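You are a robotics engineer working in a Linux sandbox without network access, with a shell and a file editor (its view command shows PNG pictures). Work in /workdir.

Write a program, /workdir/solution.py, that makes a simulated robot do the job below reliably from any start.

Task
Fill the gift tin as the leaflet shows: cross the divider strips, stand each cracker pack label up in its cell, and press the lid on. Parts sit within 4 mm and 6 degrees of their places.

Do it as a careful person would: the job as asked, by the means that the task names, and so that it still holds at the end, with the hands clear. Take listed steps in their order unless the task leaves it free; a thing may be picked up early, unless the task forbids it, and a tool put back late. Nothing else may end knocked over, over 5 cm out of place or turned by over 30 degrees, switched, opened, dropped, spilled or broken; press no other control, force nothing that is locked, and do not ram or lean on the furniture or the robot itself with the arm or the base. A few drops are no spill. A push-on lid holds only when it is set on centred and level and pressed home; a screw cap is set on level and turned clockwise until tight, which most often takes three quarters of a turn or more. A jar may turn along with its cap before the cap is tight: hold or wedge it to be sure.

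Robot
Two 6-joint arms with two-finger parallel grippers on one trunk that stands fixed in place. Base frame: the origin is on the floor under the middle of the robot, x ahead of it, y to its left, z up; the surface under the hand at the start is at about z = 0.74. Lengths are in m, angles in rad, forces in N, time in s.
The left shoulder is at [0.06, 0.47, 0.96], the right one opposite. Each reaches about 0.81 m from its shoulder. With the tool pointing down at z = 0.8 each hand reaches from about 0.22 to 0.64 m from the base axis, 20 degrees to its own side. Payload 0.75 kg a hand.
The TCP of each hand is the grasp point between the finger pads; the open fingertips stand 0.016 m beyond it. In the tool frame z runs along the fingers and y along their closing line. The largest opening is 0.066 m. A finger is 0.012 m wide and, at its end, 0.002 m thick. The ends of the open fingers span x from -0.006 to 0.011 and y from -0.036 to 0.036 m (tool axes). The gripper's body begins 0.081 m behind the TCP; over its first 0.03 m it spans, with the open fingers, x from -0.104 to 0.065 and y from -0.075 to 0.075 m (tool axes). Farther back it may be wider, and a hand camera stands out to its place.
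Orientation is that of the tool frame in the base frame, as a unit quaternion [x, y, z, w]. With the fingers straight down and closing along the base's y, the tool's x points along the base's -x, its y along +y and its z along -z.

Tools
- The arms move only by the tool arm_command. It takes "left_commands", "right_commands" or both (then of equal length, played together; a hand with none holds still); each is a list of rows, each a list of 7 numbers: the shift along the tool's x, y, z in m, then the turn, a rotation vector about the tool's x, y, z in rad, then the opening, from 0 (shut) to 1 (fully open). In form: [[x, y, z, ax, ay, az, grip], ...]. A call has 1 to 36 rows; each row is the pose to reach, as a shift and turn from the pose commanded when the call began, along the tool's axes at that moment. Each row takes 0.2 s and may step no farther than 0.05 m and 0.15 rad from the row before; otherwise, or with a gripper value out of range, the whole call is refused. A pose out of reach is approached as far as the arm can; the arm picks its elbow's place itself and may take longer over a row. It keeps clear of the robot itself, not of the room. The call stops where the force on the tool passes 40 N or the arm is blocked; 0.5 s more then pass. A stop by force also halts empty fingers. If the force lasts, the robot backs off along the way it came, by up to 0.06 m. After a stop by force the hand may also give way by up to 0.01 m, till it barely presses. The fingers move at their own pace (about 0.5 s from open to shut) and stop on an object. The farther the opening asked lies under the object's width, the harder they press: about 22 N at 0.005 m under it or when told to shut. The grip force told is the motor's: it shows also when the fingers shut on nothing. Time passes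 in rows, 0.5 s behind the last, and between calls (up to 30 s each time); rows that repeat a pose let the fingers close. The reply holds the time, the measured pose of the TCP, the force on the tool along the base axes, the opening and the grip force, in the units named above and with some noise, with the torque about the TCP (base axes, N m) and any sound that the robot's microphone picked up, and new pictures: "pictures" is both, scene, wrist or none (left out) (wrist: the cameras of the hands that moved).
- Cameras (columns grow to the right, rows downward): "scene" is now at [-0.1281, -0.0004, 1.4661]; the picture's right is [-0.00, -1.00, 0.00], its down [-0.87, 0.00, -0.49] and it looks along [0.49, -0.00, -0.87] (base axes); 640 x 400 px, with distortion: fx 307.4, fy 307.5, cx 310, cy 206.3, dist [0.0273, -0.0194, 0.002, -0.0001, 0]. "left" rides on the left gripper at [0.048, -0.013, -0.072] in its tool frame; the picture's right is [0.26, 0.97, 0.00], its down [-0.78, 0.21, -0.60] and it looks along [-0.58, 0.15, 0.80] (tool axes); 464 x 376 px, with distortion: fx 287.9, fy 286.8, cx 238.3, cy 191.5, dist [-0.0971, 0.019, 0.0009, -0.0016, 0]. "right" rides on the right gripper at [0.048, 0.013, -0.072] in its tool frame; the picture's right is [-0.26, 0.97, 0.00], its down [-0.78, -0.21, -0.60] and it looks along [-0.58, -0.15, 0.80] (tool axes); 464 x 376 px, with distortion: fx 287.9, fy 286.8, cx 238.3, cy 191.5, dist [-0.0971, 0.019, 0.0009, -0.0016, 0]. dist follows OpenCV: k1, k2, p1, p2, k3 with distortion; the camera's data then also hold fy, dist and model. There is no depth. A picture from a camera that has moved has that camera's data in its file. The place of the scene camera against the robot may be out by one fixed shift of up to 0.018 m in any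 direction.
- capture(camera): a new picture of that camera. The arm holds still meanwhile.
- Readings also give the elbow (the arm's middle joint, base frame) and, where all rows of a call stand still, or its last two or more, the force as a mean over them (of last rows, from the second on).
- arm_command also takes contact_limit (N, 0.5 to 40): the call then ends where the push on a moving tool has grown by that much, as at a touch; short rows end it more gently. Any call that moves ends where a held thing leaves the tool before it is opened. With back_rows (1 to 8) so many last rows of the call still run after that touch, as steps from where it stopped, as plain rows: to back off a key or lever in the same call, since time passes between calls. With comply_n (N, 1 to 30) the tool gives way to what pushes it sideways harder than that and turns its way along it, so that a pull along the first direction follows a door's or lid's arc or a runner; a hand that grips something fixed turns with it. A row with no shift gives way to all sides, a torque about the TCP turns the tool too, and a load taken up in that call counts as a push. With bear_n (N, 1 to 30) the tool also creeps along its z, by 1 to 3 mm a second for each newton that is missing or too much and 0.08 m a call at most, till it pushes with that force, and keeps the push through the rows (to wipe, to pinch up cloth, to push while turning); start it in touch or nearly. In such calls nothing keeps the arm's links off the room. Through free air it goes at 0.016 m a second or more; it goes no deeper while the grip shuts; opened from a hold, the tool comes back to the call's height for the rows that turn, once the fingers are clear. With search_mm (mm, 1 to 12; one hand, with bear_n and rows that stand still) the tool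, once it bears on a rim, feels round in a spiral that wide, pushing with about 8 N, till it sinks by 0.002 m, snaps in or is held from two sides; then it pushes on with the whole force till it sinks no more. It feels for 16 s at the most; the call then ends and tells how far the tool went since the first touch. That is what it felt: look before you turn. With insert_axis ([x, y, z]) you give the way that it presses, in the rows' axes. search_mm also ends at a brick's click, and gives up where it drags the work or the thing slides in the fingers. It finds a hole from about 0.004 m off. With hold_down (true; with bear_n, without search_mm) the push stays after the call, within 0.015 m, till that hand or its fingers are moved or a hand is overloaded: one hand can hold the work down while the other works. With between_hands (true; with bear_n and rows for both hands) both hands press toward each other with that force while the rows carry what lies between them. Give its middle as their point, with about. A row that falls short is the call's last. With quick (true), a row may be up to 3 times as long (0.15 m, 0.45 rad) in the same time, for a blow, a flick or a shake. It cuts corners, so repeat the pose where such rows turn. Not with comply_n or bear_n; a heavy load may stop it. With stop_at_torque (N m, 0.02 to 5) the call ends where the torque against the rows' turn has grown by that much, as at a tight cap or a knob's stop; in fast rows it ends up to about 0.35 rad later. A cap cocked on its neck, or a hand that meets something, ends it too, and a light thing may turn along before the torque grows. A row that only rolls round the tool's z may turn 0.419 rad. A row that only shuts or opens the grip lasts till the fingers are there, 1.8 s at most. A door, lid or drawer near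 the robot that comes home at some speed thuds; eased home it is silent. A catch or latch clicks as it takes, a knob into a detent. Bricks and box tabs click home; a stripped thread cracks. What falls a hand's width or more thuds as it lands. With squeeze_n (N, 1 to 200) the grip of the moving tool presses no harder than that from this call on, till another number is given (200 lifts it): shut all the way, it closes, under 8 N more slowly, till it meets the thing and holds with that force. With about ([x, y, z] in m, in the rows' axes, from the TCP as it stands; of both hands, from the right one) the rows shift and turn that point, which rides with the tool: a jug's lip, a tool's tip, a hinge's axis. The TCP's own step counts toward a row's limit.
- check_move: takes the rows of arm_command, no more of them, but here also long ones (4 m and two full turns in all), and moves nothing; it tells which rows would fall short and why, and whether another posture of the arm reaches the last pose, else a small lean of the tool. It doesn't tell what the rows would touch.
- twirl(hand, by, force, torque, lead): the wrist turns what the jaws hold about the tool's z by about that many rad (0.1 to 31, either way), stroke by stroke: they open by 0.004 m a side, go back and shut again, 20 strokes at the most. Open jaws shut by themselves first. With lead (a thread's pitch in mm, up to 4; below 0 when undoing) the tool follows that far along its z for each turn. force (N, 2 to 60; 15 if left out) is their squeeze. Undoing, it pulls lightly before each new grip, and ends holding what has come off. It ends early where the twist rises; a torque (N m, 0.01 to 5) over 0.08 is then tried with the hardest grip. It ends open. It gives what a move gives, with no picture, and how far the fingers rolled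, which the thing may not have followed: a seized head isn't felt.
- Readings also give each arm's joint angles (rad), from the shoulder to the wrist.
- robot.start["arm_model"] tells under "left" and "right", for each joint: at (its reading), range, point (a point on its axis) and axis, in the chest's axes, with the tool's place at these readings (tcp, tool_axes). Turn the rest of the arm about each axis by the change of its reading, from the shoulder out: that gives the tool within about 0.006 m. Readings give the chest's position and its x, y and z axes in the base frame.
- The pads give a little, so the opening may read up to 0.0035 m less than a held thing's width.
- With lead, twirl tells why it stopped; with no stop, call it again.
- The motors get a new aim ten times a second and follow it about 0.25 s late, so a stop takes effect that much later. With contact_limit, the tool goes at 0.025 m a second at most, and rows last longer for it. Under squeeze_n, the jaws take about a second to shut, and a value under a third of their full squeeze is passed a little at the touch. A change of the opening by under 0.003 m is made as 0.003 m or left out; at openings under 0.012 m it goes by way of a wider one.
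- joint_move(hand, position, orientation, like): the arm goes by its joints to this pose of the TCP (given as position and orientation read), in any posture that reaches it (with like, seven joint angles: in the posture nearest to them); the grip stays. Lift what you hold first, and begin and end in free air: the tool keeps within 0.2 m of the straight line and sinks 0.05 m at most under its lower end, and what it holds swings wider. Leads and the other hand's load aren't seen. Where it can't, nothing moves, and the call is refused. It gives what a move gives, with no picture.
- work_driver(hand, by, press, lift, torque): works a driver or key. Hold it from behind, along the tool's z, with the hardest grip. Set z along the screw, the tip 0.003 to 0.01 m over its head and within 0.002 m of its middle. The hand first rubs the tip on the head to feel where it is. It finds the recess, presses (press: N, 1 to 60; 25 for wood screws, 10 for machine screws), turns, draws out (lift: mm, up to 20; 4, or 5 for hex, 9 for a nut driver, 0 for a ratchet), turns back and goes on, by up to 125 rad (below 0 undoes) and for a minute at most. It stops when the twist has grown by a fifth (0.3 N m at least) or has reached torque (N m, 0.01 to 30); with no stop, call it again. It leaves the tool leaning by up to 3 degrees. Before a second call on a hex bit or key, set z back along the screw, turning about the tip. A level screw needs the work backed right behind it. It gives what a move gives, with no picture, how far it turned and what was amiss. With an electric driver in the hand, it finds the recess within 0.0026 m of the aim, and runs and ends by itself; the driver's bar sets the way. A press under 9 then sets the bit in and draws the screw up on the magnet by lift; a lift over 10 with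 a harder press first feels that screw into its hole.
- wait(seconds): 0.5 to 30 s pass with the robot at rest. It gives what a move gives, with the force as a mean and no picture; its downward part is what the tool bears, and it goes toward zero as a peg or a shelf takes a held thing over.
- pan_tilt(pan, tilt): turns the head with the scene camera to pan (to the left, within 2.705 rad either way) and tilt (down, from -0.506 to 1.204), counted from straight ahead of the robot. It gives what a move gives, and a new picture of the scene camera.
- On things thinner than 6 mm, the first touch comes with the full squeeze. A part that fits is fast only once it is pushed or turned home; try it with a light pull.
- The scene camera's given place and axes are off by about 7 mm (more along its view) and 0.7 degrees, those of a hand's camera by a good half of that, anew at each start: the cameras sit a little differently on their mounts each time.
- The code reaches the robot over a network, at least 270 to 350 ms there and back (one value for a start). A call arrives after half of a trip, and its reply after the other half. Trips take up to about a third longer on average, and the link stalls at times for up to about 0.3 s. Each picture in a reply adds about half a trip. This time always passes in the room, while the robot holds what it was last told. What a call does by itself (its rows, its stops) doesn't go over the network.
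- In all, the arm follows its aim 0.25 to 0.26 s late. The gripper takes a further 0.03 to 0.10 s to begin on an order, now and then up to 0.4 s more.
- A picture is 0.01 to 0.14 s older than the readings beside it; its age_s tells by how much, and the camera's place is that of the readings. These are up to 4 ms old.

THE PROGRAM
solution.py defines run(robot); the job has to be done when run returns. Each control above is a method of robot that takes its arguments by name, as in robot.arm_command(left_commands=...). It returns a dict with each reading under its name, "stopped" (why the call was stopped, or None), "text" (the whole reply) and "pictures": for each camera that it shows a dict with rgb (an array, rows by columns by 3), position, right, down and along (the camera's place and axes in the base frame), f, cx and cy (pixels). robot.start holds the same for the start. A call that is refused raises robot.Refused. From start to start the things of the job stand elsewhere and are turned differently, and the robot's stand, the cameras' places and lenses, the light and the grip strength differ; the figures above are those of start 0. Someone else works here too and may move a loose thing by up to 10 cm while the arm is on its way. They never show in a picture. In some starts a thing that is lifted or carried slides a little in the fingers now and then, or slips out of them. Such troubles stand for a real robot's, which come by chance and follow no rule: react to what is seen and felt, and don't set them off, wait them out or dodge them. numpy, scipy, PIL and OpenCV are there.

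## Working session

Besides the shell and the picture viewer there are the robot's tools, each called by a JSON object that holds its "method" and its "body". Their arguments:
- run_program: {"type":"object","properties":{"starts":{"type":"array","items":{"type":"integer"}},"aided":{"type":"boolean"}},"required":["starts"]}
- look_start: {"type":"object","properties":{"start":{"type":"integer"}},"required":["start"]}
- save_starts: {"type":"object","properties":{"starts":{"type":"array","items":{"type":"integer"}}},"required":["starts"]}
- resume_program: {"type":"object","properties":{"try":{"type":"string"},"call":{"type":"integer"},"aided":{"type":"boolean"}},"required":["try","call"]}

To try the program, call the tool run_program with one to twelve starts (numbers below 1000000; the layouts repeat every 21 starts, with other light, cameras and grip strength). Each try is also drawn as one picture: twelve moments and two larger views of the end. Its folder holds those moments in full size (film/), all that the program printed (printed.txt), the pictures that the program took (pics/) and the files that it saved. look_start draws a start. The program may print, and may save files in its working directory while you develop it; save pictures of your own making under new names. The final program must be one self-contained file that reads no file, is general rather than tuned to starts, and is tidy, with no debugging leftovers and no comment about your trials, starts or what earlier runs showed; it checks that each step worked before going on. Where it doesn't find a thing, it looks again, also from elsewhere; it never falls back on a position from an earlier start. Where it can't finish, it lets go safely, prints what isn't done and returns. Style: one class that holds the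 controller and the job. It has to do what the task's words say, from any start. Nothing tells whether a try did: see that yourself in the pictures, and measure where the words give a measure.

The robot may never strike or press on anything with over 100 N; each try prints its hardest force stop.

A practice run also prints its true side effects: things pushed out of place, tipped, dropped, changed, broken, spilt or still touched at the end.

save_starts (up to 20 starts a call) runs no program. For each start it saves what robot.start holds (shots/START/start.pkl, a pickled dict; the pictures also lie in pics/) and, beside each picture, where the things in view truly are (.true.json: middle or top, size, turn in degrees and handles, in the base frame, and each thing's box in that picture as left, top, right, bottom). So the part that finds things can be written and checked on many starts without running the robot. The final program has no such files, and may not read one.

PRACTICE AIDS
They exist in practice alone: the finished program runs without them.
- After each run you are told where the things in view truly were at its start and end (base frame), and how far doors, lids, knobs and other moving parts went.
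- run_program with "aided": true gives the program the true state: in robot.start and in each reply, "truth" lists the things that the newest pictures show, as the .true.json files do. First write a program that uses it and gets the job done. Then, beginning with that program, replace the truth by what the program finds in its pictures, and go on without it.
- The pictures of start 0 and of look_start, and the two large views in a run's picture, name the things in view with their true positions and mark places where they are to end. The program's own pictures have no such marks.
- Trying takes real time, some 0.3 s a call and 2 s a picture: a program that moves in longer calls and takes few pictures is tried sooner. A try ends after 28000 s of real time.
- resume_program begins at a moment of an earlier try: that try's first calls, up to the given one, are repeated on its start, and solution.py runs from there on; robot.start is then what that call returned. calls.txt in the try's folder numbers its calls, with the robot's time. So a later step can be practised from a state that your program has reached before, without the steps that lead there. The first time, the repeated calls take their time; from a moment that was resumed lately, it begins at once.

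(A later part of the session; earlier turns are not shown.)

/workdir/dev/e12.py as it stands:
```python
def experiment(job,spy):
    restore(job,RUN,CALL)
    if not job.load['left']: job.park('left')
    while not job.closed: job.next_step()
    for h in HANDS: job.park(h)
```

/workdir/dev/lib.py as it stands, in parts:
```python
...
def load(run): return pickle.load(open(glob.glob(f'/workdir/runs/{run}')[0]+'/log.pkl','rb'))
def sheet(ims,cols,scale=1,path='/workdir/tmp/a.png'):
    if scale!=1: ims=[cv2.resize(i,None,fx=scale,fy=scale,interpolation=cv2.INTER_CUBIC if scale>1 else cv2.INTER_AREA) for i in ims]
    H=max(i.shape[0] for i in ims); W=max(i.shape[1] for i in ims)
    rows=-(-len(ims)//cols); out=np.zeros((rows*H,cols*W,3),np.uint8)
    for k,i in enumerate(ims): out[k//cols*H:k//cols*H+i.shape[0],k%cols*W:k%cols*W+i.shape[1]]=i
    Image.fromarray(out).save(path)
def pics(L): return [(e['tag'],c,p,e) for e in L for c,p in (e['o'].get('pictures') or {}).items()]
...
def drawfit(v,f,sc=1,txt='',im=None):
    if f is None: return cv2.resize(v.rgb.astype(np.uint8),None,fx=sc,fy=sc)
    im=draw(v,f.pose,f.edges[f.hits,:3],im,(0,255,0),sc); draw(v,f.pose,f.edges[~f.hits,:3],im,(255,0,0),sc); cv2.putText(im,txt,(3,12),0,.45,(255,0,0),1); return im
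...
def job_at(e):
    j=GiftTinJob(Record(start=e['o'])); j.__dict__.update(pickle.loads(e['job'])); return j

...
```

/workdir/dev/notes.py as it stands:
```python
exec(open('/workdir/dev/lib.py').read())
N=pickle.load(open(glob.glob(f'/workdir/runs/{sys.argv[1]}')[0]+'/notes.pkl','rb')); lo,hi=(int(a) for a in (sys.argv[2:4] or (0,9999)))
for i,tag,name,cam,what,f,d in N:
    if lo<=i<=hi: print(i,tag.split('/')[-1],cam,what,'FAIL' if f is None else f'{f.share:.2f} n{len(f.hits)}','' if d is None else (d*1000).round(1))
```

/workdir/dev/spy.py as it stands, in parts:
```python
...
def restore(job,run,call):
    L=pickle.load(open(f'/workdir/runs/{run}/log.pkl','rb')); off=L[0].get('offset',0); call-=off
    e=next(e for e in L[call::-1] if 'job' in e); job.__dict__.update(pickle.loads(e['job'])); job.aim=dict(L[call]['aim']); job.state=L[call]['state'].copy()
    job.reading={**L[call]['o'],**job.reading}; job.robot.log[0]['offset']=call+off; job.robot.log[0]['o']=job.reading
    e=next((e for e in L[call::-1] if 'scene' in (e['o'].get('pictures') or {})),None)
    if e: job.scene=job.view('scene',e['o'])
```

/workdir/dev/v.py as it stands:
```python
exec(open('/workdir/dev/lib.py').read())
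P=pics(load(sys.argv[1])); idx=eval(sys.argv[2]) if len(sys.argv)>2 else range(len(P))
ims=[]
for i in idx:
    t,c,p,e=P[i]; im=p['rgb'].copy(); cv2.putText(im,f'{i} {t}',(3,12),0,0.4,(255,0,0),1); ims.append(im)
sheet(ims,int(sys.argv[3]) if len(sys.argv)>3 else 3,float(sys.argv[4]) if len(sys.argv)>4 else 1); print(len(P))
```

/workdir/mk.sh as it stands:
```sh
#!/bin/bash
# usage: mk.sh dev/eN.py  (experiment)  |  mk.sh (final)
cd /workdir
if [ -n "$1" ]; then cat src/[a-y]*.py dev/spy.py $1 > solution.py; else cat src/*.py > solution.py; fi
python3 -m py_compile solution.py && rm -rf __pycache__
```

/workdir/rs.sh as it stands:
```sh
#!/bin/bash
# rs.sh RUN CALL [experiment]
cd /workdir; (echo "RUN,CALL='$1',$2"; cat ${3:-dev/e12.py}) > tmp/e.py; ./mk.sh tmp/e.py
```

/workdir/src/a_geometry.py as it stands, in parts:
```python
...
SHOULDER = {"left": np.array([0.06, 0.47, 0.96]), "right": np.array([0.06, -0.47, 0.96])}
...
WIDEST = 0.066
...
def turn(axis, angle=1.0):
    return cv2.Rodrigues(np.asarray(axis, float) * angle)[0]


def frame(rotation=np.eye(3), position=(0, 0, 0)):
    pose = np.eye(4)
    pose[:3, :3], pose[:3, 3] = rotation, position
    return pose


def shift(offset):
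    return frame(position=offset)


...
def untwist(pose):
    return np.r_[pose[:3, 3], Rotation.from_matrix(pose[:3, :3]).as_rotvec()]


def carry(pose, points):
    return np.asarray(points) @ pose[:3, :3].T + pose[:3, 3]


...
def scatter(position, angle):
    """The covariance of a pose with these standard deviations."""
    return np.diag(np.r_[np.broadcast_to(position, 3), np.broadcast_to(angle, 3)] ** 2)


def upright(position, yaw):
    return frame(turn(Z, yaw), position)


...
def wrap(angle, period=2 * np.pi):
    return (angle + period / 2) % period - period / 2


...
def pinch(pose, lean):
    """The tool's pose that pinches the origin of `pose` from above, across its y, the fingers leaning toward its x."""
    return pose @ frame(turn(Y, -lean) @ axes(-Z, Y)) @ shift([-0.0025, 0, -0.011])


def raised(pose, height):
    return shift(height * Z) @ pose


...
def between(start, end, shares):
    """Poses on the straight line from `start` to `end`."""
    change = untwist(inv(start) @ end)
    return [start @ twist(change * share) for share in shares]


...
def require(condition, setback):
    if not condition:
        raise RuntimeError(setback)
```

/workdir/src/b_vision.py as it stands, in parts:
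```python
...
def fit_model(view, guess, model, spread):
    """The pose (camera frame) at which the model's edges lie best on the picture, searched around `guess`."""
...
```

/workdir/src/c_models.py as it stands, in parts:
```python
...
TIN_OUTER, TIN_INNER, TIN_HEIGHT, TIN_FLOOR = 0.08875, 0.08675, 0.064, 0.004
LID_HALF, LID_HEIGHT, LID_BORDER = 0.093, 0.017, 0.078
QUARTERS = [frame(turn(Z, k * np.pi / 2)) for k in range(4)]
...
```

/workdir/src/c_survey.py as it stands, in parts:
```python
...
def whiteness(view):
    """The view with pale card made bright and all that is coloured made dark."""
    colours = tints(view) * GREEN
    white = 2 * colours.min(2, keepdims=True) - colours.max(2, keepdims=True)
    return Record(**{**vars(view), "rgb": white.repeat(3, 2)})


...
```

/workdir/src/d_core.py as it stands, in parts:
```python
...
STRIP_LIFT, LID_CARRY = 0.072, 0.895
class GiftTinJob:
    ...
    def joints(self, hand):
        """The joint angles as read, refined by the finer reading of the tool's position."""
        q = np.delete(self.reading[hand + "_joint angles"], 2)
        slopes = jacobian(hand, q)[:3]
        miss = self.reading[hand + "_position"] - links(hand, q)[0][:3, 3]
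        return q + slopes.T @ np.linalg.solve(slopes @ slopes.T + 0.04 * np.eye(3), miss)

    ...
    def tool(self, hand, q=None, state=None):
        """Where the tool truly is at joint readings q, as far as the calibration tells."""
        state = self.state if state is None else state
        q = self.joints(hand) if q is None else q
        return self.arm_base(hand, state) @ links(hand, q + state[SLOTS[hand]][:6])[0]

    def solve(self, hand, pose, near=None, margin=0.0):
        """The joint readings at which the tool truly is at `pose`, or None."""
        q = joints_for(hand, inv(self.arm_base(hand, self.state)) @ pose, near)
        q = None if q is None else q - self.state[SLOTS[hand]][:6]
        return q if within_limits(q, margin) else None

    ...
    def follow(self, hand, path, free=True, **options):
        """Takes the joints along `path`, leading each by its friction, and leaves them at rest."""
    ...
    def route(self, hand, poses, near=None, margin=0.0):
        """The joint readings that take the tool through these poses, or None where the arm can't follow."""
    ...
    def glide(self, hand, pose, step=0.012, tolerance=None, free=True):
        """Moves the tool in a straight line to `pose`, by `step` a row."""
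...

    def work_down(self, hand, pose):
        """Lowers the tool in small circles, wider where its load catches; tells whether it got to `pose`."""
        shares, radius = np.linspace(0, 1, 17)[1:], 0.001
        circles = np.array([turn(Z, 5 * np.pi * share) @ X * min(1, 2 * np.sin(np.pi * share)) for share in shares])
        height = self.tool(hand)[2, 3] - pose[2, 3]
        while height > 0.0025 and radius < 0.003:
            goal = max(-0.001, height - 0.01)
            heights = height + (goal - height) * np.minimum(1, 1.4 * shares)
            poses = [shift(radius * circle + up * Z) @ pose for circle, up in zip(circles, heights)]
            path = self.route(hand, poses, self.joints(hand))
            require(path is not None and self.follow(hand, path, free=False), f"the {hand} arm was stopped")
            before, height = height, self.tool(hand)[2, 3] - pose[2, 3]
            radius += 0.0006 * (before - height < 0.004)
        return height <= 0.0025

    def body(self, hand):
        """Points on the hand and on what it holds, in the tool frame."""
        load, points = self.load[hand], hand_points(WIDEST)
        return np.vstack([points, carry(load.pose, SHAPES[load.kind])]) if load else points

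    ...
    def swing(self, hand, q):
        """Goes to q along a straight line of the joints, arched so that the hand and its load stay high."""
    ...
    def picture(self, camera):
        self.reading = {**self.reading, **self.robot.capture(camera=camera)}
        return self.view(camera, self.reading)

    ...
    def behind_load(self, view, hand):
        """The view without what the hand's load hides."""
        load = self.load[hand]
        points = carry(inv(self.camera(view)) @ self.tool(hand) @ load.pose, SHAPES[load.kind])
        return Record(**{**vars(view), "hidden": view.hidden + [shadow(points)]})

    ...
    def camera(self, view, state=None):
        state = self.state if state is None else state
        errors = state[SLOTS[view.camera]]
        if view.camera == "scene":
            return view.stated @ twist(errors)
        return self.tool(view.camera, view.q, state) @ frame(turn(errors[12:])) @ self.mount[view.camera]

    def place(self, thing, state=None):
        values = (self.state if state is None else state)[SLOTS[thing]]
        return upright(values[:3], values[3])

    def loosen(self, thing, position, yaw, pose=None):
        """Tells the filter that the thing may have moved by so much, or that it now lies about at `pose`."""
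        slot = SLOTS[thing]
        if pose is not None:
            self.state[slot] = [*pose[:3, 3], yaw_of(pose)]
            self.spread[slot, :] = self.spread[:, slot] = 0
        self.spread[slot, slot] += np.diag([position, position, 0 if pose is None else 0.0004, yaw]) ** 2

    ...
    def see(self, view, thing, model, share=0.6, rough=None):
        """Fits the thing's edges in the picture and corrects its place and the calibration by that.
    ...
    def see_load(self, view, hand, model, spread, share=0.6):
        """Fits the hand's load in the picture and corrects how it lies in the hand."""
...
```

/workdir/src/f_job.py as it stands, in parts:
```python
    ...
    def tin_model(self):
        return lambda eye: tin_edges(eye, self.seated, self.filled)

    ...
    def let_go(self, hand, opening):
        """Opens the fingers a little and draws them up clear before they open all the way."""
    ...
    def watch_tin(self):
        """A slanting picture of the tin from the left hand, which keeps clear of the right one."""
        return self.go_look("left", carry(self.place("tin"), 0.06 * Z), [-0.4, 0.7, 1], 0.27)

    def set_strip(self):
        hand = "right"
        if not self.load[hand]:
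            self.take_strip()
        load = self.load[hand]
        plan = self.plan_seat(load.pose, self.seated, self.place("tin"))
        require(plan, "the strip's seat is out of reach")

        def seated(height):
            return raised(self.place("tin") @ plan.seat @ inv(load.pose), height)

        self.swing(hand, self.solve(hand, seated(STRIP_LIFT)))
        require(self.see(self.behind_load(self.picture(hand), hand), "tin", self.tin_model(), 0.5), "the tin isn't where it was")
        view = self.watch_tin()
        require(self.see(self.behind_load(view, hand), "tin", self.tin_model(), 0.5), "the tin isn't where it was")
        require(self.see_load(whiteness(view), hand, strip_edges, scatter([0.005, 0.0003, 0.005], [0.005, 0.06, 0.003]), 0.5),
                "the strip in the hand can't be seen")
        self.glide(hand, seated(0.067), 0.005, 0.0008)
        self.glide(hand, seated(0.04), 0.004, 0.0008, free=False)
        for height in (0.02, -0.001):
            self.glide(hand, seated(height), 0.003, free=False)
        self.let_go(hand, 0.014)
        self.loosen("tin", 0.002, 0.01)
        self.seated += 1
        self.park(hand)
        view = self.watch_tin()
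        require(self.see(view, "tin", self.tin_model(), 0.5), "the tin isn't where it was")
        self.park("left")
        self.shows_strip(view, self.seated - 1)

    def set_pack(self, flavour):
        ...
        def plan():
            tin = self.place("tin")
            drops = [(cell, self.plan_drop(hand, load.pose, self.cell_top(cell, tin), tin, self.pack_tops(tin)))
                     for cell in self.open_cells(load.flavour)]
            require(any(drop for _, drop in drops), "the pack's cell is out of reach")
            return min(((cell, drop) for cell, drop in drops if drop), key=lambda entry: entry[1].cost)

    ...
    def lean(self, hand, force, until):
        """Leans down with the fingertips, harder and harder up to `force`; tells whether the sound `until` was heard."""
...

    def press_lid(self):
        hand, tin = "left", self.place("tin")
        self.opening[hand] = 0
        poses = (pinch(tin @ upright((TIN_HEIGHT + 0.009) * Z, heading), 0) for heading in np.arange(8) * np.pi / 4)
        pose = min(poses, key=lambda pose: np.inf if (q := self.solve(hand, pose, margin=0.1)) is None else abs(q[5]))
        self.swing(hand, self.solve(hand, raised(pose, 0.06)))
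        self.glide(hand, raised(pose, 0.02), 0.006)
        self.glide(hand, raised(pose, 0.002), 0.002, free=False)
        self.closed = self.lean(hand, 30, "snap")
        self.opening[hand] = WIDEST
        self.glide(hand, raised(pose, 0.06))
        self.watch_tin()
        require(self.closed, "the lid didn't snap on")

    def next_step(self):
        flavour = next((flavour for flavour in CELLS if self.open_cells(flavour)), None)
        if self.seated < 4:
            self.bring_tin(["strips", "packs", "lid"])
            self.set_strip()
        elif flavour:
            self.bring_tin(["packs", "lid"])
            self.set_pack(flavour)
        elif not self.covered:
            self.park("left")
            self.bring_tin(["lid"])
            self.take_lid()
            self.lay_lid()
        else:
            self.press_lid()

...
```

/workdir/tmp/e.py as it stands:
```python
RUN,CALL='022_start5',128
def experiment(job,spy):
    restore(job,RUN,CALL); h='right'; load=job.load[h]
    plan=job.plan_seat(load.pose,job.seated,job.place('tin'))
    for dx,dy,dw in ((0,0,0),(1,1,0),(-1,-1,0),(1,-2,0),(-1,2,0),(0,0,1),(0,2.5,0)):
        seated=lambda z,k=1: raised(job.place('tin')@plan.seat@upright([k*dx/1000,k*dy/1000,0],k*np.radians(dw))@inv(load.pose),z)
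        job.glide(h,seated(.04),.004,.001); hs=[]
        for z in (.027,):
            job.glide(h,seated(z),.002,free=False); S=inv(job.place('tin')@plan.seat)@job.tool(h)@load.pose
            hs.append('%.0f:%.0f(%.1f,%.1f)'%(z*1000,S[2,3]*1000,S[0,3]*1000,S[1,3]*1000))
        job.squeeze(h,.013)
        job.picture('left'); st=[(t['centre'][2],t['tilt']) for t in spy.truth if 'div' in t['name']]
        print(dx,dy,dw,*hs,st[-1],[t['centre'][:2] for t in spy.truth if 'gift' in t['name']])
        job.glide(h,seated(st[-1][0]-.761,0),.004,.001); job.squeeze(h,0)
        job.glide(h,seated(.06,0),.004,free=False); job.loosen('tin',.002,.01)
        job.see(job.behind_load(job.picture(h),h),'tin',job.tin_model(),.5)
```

View /workdir/tmp/a.png

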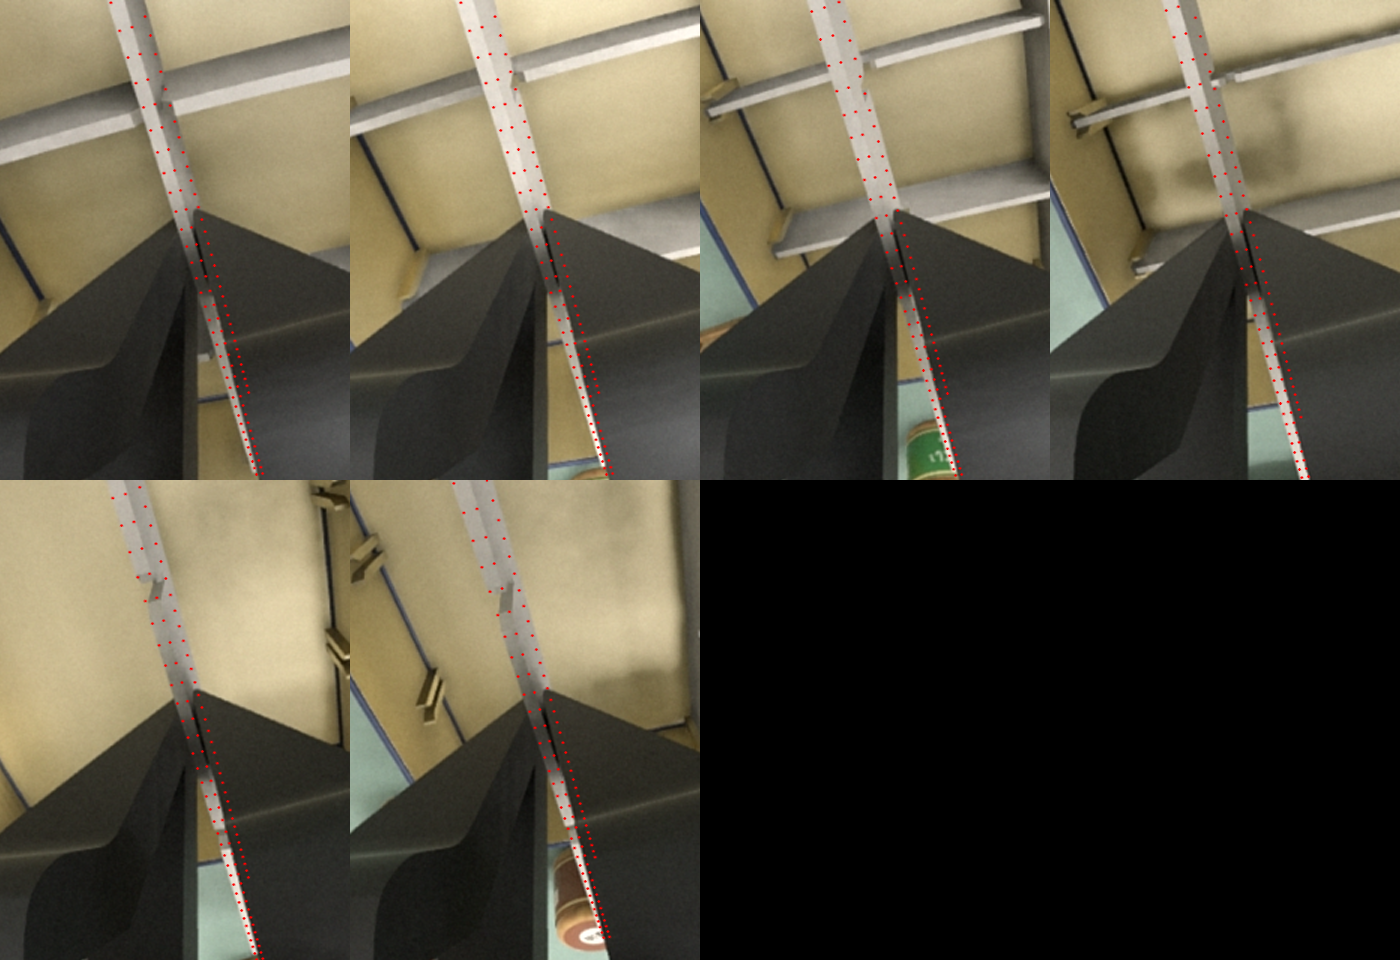

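```bash
cd /workdir && python3 - <<'E'
s=open('src/d_core.py').read()
a=s.index('    def work_down'); b=s.index('    def body(')
s=s[:a]+'''    def work_down(self, hand, pose):
        """Lowers the tool to `pose` in short steps, each correcting the last; tells whether nothing caught."""
        drift, miss = np.zeros(3), (self.tool(hand) - pose)[:3, 3]
        while miss[2] > 0.0025:
            goal = max(-0.0015, miss[2] - (0.006 if miss[2] > 0.02 else 0.009))
            self.glide(hand, shift(goal * Z - drift) @ pose, 0.002, free=False)
            before, miss = miss, (self.tool(hand) - pose)[:3, 3]
            drift = np.clip(drift + 0.6 * miss * [1, 1, 0], -0.0015, 0.0015)
            if before[2] - miss[2] < 0.0012:
                break
        return miss[2] < 0.004

'''+s[b:]
open('src/d_core.py','w').write(s)
s=open('src/f_job.py').read()
a=s.index('        self.swing(hand, self.solve(hand, seated(STRIP_LIFT)))'); b=s.index('        self.let_go(hand, 0.014)')
s=s[:a]+'''        self.swing(hand, self.solve(hand, seated(STRIP_LIFT)))
        view = self.watch_tin()
        require(self.see(self.behind_load(view, hand), "tin", self.tin_model(), 0.5), "the tin isn't where it was")
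        require(self.see_load(whiteness(view), hand, strip_edges, scatter([0.005, 0.0003, 0.005], [0.005, 0.06, 0.003]), 0.5),
                "the strip in the hand can't be seen")
        self.glide(hand, seated(0.067), 0.005, 0.0012)
        self.glide(hand, seated(0.052), 0.004)
        self.sight_along_strip(hand)
        for aside in (0, -0.001, 0.001, -0.002, 0.002):
            outward = np.sign(carry(inv(self.place("tin") @ plan.seat), SHOULDER[hand])[1]) * -Y
            pose = shift((self.place("tin") @ plan.seat)[:3, :3] @ outward * (aside - 0.0004)) @ seated(0)
            self.glide(hand, raised(pose, 0.039), 0.003, 0.001)
            if self.work_down(hand, pose):
                break
            self.glide(hand, seated(0.052), 0.003, free=False)
            self.sight_along_strip(hand)
        else:
            require(False, "the strip catches above its seat")
'''+s[b:]
s=s.replace('''    def set_strip(self):''','''    def sight_along_strip(self, hand):
        """Measures the held strip against the tin in one picture by the hand's own camera."""
        view = self.picture(hand)
        self.see_load(whiteness(view), hand, strip_edges, scatter([0.0005, 0.0005, 0.0005], [0.004, 0.003, 0.012]))
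        self.loosen("tin", 0.002, 0.012)
        require(self.see(self.behind_load(view, hand), "tin", self.tin_model(), 0.5), "the tin isn't where it was")

    def set_strip(self):''')
open('src/f_job.py','w').write(s)
E
python3 - <<'E'
exec(open('/workdir/dev/lib.py').read())
np.set_printoptions(precision=1); ims=[]
for run,i in (('025_start5',0),('025_start5',2),('025_start5',6),('022_start5',8),('022_start5',2),('020_start5',11),('020_start5',15)):
    P=pics(load(run)); P=[p for p in P if p[0]!='start' or run[:3]!='025']
    t,c,p,e=P[i]; j=job_at(e); v=j.view(c,e['o']); b=j.load[c].pose
    f=j.see_load(whiteness(v),c,strip_edges,scatter([0.0005, 0.0005, 0.0005], [0.004, 0.003, 0.012]),0)
    print(f and (round(f.share,2),len(f.hits)),untwist(inv(b)@j.load[c].pose)*1000); ims.append(drawfit(whiteness(v),f)[:,100:360])
sheet(ims,7,.75)
E
```

```text
(np.float64(0.7), 30) [-0.  -0.7  0.1  0.1 -0.1 -4.9]
(np.float64(0.97), 30) [ 0.  -0.7  0.4  7.5  0.2 -1.7]
(np.float64(0.73), 30) [-0.  -0.7  0.1 -0.8 -0.1 -3.1]
(np.float64(0.93), 30) [-0.  -0.3  0.3  7.4  0.1 -5.4]
(np.float64(0.71), 35) [ 0.  -0.4  0.1 -0.2 -0.1 -3.4]
(np.float64(0.91), 32) [-0.  -0.3  0.3  7.4  0.1 -7.4]
(np.float64(0.81), 31) [ 0.  -0.2  0.1  1.9 -0.1 -9.9]
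```

View /workdir/tmp/a.png

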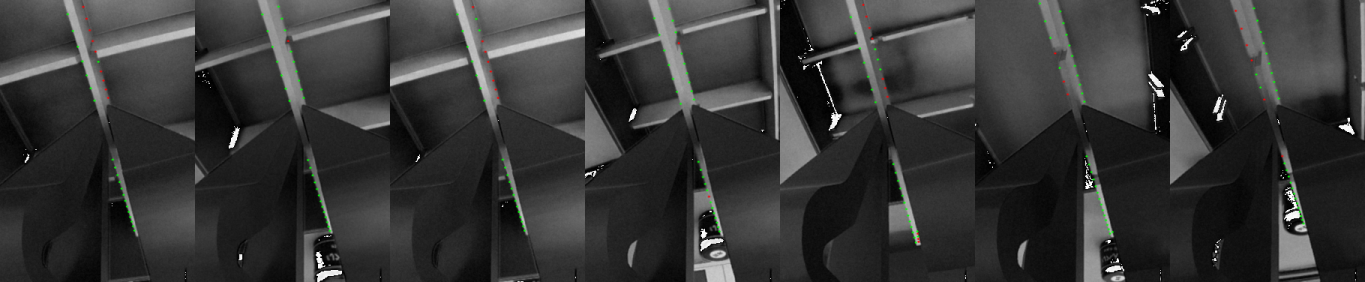

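```bash
cd /workdir && ./rs.sh 022_start5 117
```

```text
(no output)
```

{"method": "resume_program", "body": {"try": "022_start5", "call": 117, "aided": true}}

```text
start 5: the program ran to its end; ended at 1154 s after 250 calls; force stops 0; side effects: none; picture: runs/027_start5/film.png
truly, at the start (base frame, m): gift tin middle [0.378, -0.005, 0.772], turned -93.0 degrees; divider strip middle [0.52, -0.135, 0.765], turned 4.0 degrees; divider strip middle [0.522, -0.169, 0.765], turned 4.0 degrees; divider strip middle [0.524, -0.203, 0.765], turned 4.0 degrees; divider strip middle [0.526, -0.237, 0.765], turned 4.0 degrees; seaweed cracker pack middle [0.597, -0.071, 0.767], turned -61.0 degrees; soy cracker pack middle [0.527, 0.188, 0.767], turned 48.0 degrees; soy cracker pack middle [0.34, 0.201, 0.767], turned 139.0 degrees; soy cracker pack middle [0.433, 0.182, 0.767], turned 23.0 degrees; seaweed cracker pack middle [0.386, 0.294, 0.767], turned -110.0 degrees; shrimp cracker pack middle [0.52, 0.103, 0.767], turned 107.0 degrees; seaweed cracker pack middle [0.712, 0.239, 0.767], turned 156.0 degrees; seaweed cracker pack middle [0.648, 0.132, 0.767], turned -179.0 degrees; soy cracker pack middle [0.631, 0.282, 0.767], turned 13.0 degrees; tin lid middle [0.392, -0.387, 0.794], turned -61.0 degrees; scorched heating bar middle [0.53, 0.505, 0.758], turned 0.0 degrees
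truly, at the end (base frame, m): gift tin middle [0.293, 0.012, 0.772], turned -89.0 degrees; tin lid middle [0.293, 0.011, 0.8], turned -89.0 degrees; lid block middle [0.392, -0.387, 0.77], turned -61.0 degrees
strip 3 [62.4 69.3 77.2] -1.25 30
Traceback (most recent call last):
RuntimeError: the lid didn't snap on

calls 251 pics 44
```

```bash
cd /workdir && python3 dev/notes.py 027_start5 | cut -c1-90; python3 - <<'E'
exec(open('/workdir/dev/lib.py').read())
L=load('027_start5')
for i,e in enumerate(L[-14:],len(L)-14): 
    j=job_at(e); print(i+117,e['tag'][-26:],e.get('call')[:3],j.tool('left')[:3,3]*1000,e['o']['left_force'],[(t['centre'],t['tilt']) for t in e['o'].get('truth',[]) if 'lid' in t['name']][:1] if e['o']['pictures'] else '')
P=pics(L); k=[i for i,p in enumerate(P) if 'take_lid' in p[0]][0]
e=P[k-1][3]; T=[t for t in e['o']['truth'] if 'gift' in t['name']][0]; T=upright(T['centre'],wrap(np.radians(T['yaw']),np.pi/2))
for t in e['o']['truth']:
    if 'pack' in t['name'] or 'div' in t['name']: print(t['name'][:7],carry(inv(T),t['centre'])*1000,t['tilt'])
E
python3 dev/v.py 027_start5 "[13,14,15,16,17,18,30,31,32,33,34,35]" 4 .72
```

```text
2 watch_tin left tin 0.88 n104 
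2 watch_tin left right 0.97 n80 [-1.   0.3 -0.3  5.6 -4.   2.1]
6 sight_along_strip right right 0.97 n30 [ 0.  -0.7  0.3  7.1  0.1 -5.6]
6 sight_along_strip right tin 0.90 n60 
22 watch_tin left tin 0.95 n149 
25 study_tin left tin 0.97 n133 
38 study_tin left tin 0.86 n130 
41 study_tin left tin 0.96 n140 
44 study_tin right tin 0.84 n134 
47 study_tin right tin 0.82 n134 
50 take_pack left pack 0.99 n72 
56 check_pack left left 0.88 n66 [ 0.3  0.3  1.  -1.7  4.7 -0. ]
56 check_pack left tin 0.97 n62 
66 take_pack left pack 1.00 n72 
76 check_pack left left 0.85 n67 [ 0.4  0.3  1.3  2.  22.5  0. ]
76 check_pack left tin 0.98 n45 
89 take_pack left pack 1.00 n72 
97 check_pack left left 0.88 n68 [-0.1  0.3  1.5  0.6 20.3  0. ]
97 check_pack left tin 0.96 n54 
108 take_pack right pack 1.00 n72 
115 check_pack right right 0.76 n67 [ 0.5 -0.1  0.2 -2.9 17.  -0. ]
115 check_pack right tin 0.95 n55 
126 take_pack left pack 1.00 n72 
132 check_pack left left 1.00 n66 [ 0.7  0.3  0.3  0.5 -6.1 -0. ]
132 check_pack left tin 0.98 n55 
141 take_pack left pack 1.00 n72 
149 check_pack left left 0.98 n65 [ 0.3  0.3  4.7 -1.3  0.1  0. ]
149 check_pack left tin 0.99 n104 
158 take_pack left pack 1.00 n72 
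164 check_pack left left 0.92 n66 [ 1.   0.3  0.8 -1.  -1.   0. ]
164 check_pack left tin 0.80 n85 
175 take_pack left pack 1.00 n72 
181 check_pack left left 0.97 n66 [-1.   0.3  0.3 -2.   0.3  0. ]
181 check_pack left tin 0.69 n29 
191 take_pack left pack 1.00 n72 
198 check_pack left left 1.00 n66 [ 1.   0.3  1.6  0.1 -6.  -0. ]
198 check_pack left tin 1.00 n24 
211 take_lid right lid 0.99 n117 
213 take_lid right lid 0.96 n77 
221 lay_lid scene right 1.00 n119 [  2.4   0.9   0.1   3.1  10.2 -13. ]
223 watch_tin left tin 0.81 n114 
226 lay_lid left right 0.83 n93 [ 0.  -1.4 -0.3  6.1 -5.8  3.3]
228 lay_lid left right 0.85 n105 [ 0.3 -0.2 -0.1  0.4 -3.   1.5]
354 next_step/lay_lid/glide arm [251.05 119.29 952.04] [0.6, -1.7, 0.0] 
355 lay_lid/park/swing arm [251.13 119.29 952.13] [0.4, 0.1, -0.5] 
356 next_step/press_lid/swing arm [295.76  10.33 885.26] [-3.1, 7.4, -1.9] 
357 next_step/press_lid/glide arm [296.38   9.99 844.59] [3.3, -6.0, -1.1] 
358 next_step/press_lid/glide arm [296.98   8.88 832.12] [-0.7, 2.2, 3.7] 
359 next_step/press_lid/lean arm [296.86   8.88 832.17] [-2.3, 3.7, 10.2] 
360 next_step/press_lid/lean arm [297.07   8.96 832.17] [-4.0, 7.1, 15.8] 
361 next_step/press_lid/lean arm [297.05   9.09 832.12] [4.7, -10.6, 24.3] 
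362 next_step/press_lid/lean arm [297.06   9.16 832.05] [3.9, -7.2, 28.8] 
363 next_step/press_lid/lean arm [297.04   9.43 832.08] [-1.3, 4.6, 31.2] 
364 next_step/press_lid/lean arm [296.85   9.23 832.28] [-3.2, 4.6, -1.8] 
365 next_step/press_lid/glide arm [296.61  12.4  883.77] [-3.7, 7.8, -3.5] 
366 press_lid/watch_tin/swing arm [249.35 120.6  950.77] [0.2, -0.7, -3.0] 
367 t_step/press_lid/watch_tin cap [249.35 120.6  950.77] [0.2, -0.7, -3.0] [([0.293, 0.011, 0.8], 0)]
divider [-30.01  -0.48 -11.  ] 90
divider [ 29.    -0.51 -11.  ] 90
divider [ -0.49  29.01 -11.  ] 90
divider [ -0.51 -29.   -11.  ] 90
seaweed [ -0.03 -59.01  -1.  ] 0
soy cra [ 57. -58.  -1.] 0
soy cra [-57.02 -58.01  -1.  ] 0
soy cra [60.06 59.96 -1.  ] 0
seaweed [57.01  0.01 -1.  ] 0
shrimp  [ 0.02  1.   -1.  ] 0
seaweed [-0.99 58.03 -1.  ] 0
seaweed [-58.01   0.01  -1.  ] 0
soy cra [-58.98  59.04  -1.  ] 0
44
```

View /workdir/tmp/a.png

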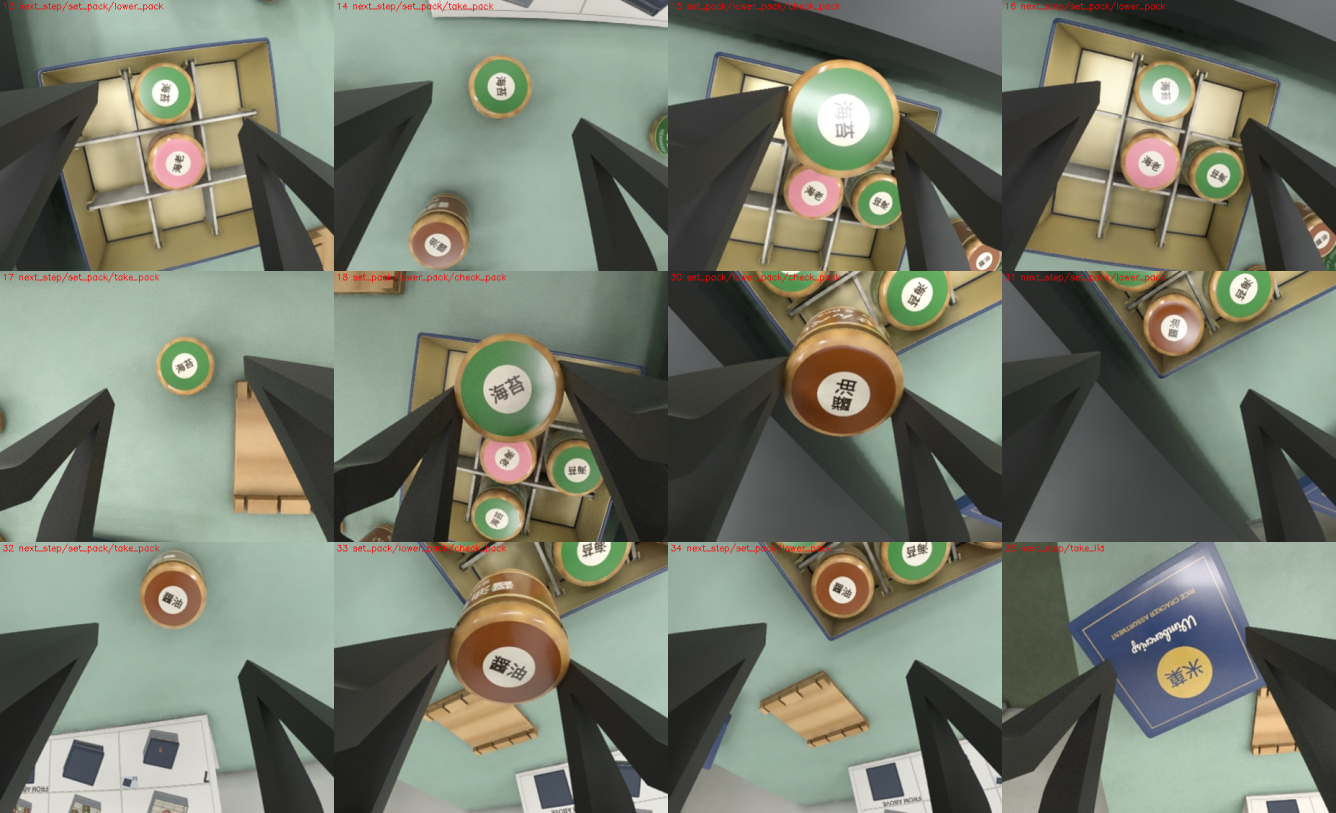

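```bash
cd /workdir && python3 - <<'E'
s=open('src/f_job.py').read()
a=s.index('    def press_lid'); b=s.index('    def next_step')
s=s[:a]+'''    def sight_cover(self):
        """The pose of the lid that lies on the tin, in the tin's frame."""
        view = self.watch_tin()
        tin = inv(self.camera(view)) @ self.place("tin")
        fit = fit_model(view, raised_in(tin, LID_SEATED + 0.005), lid_edges, scatter(0.005, [0.04, 0.04, 0.03]))
        require(fit and fit.share > 0.6, "the lid doesn't lie on the tin")
        return inv(tin) @ fit.pose

    def rub(self, hand, pose, radius):
        """Draws what lies under the fingertips lightly to `pose` and once round it."""
        centre = raised(pose, self.tool(hand)[2, 3] - pose[2, 3] - 0.002)
        shares = np.linspace(0, 1, 24)
        circle = [shift(turn(Z, 4 * np.pi * share) @ X * radius * min(1, 2 * np.sin(np.pi * share))) @ centre for share in shares]
        path = self.route(hand, between(self.tool(hand), centre, (0.3, 0.6)) + circle, self.joints(hand))
        require(path is not None and self.follow(hand, path, free=False), f"the {hand} arm was stopped")

    def press_lid(self):
        hand, tin = "left", self.place("tin")
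        lid = self.sight_cover()
        print(untwist(lid) * 1000)
        poses = (pinch(tin @ upright((LID_SEATED + 0.007) * Z, heading), 0) for heading in np.arange(8) * np.pi / 4)
        pose = min(poses, key=lambda pose: np.inf if (q := self.solve(hand, pose, margin=0.1)) is None else abs(q[5]))
        touch = shift(tin[:3, :3] @ (lid[:3, 3] - LID_SEATED * Z)) @ pose
        self.opening[hand] = 0
        self.swing(hand, self.solve(hand, raised(touch, 0.05)))
        self.glide(hand, raised(touch, 0.012), 0.006)
        self.glide(hand, raised(touch, -0.004), 0.002, free=False)
        for radius in (0.003, 0.004, 0.005):
            print((self.tool(hand) - pose)[:3, 3] * 1000, self.reading[hand + "_force"])
            if self.tool(hand)[2, 3] < pose[2, 3] + 0.003:
                break
            self.rub(hand, pose, radius)
            self.picture(hand)
            self.glide(hand, raised(pose, max(-0.003, self.tool(hand)[2, 3] - pose[2, 3] - 0.009)), 0.002, free=False)
        self.closed = self.tool(hand)[2, 3] < pose[2, 3] + 0.004 and self.lean(hand, 30, "snap")
        self.glide(hand, raised(pose, 0.06))
        self.opening[hand] = WIDEST
        print(untwist(self.sight_cover()) * 1000)
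        require(self.closed, "the lid didn't snap on")

'''+s[b:]
s=s.replace("raised_in(tin, LID_SEATED + 0.005)","tin @ shift((LID_SEATED + 0.005) * Z)")
open('src/f_job.py','w').write(s)
s=open('src/c_models.py').read()
s=s.replace("LID_HALF, LID_HEIGHT, LID_BORDER = 0.093, 0.017, 0.078","LID_HALF, LID_HEIGHT, LID_BORDER, LID_SEATED = 0.093, 0.017, 0.078, 0.068")
open('src/c_models.py','w').write(s)
E
cat > dev/e14.py <<'E'
def experiment(job,spy):
    restore(job,RUN,CALL)
    try: job.press_lid()
    finally:
        for e in spy.log:
            if e['o'].get('pictures') and e['o'].get('truth'): print(e['tag'][-12:],[(t['centre'],t['tilt']) for t in e['o']['truth'] if 'tin' in t['name']])
E
./rs.sh 027_start5 355 dev/e14.py
```

```text
(no output)
```

{"method": "resume_program", "body": {"try": "027_start5", "call": 355, "aided": true}}

```text
start 5: the program ran to its end; ended at 1161 s after 14 calls; force stops 0; side effects: none; picture: runs/028_start5/film.png
truly, at the start (base frame, m): gift tin middle [0.378, -0.005, 0.772], turned -93.0 degrees; divider strip middle [0.52, -0.135, 0.765], turned 4.0 degrees; divider strip middle [0.522, -0.169, 0.765], turned 4.0 degrees; divider strip middle [0.524, -0.203, 0.765], turned 4.0 degrees; divider strip middle [0.526, -0.237, 0.765], turned 4.0 degrees; seaweed cracker pack middle [0.597, -0.071, 0.767], turned -61.0 degrees; soy cracker pack middle [0.527, 0.188, 0.767], turned 48.0 degrees; soy cracker pack middle [0.34, 0.201, 0.767], turned 139.0 degrees; soy cracker pack middle [0.433, 0.182, 0.767], turned 23.0 degrees; seaweed cracker pack middle [0.386, 0.294, 0.767], turned -110.0 degrees; shrimp cracker pack middle [0.52, 0.103, 0.767], turned 107.0 degrees; seaweed cracker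 pack middle [0.712, 0.239, 0.767], turned 156.0 degrees; seaweed cracker pack middle [0.648, 0.132, 0.767], turned -179.0 degrees; soy cracker pack middle [0.631, 0.282, 0.767], turned 13.0 degrees; tin lid middle [0.392, -0.387, 0.794], turned -61.0 degrees; scorched heating bar middle [0.53, 0.505, 0.758], turned 0.0 degrees
truly, at the end (base frame, m): gift tin middle [0.294, 0.012, 0.772], turned -89.0 degrees; tin lid middle [0.294, 0.012, 0.799], turned -89.0 degrees; lid block middle [0.392, -0.387, 0.77], turned -61.0 degrees
[ -0.    2.6  74.3 -75.    4.4  -3.4]
[0.6 2.  5.9] [-1.2, 3.0, 1.9]
[ 0.2 -0.9  0.2] [-3.2, 5.9, 0.3]
!! 10 press_lid/lean  ['heard: snap']
[ 0.7 -0.3 67.6  3.   3.1 -2.6]
er/watch_tin [([0.294, 0.012, 0.772], 0), ([0.293, 0.014, 0.805], 4)]
press_lid [([0.294, 0.012, 0.772], 0), ([0.294, 0.012, 0.8], 0)]
er/watch_tin [([0.294, 0.012, 0.772], 0), ([0.294, 0.012, 0.799], 0)]
calls 15 pics 3
```

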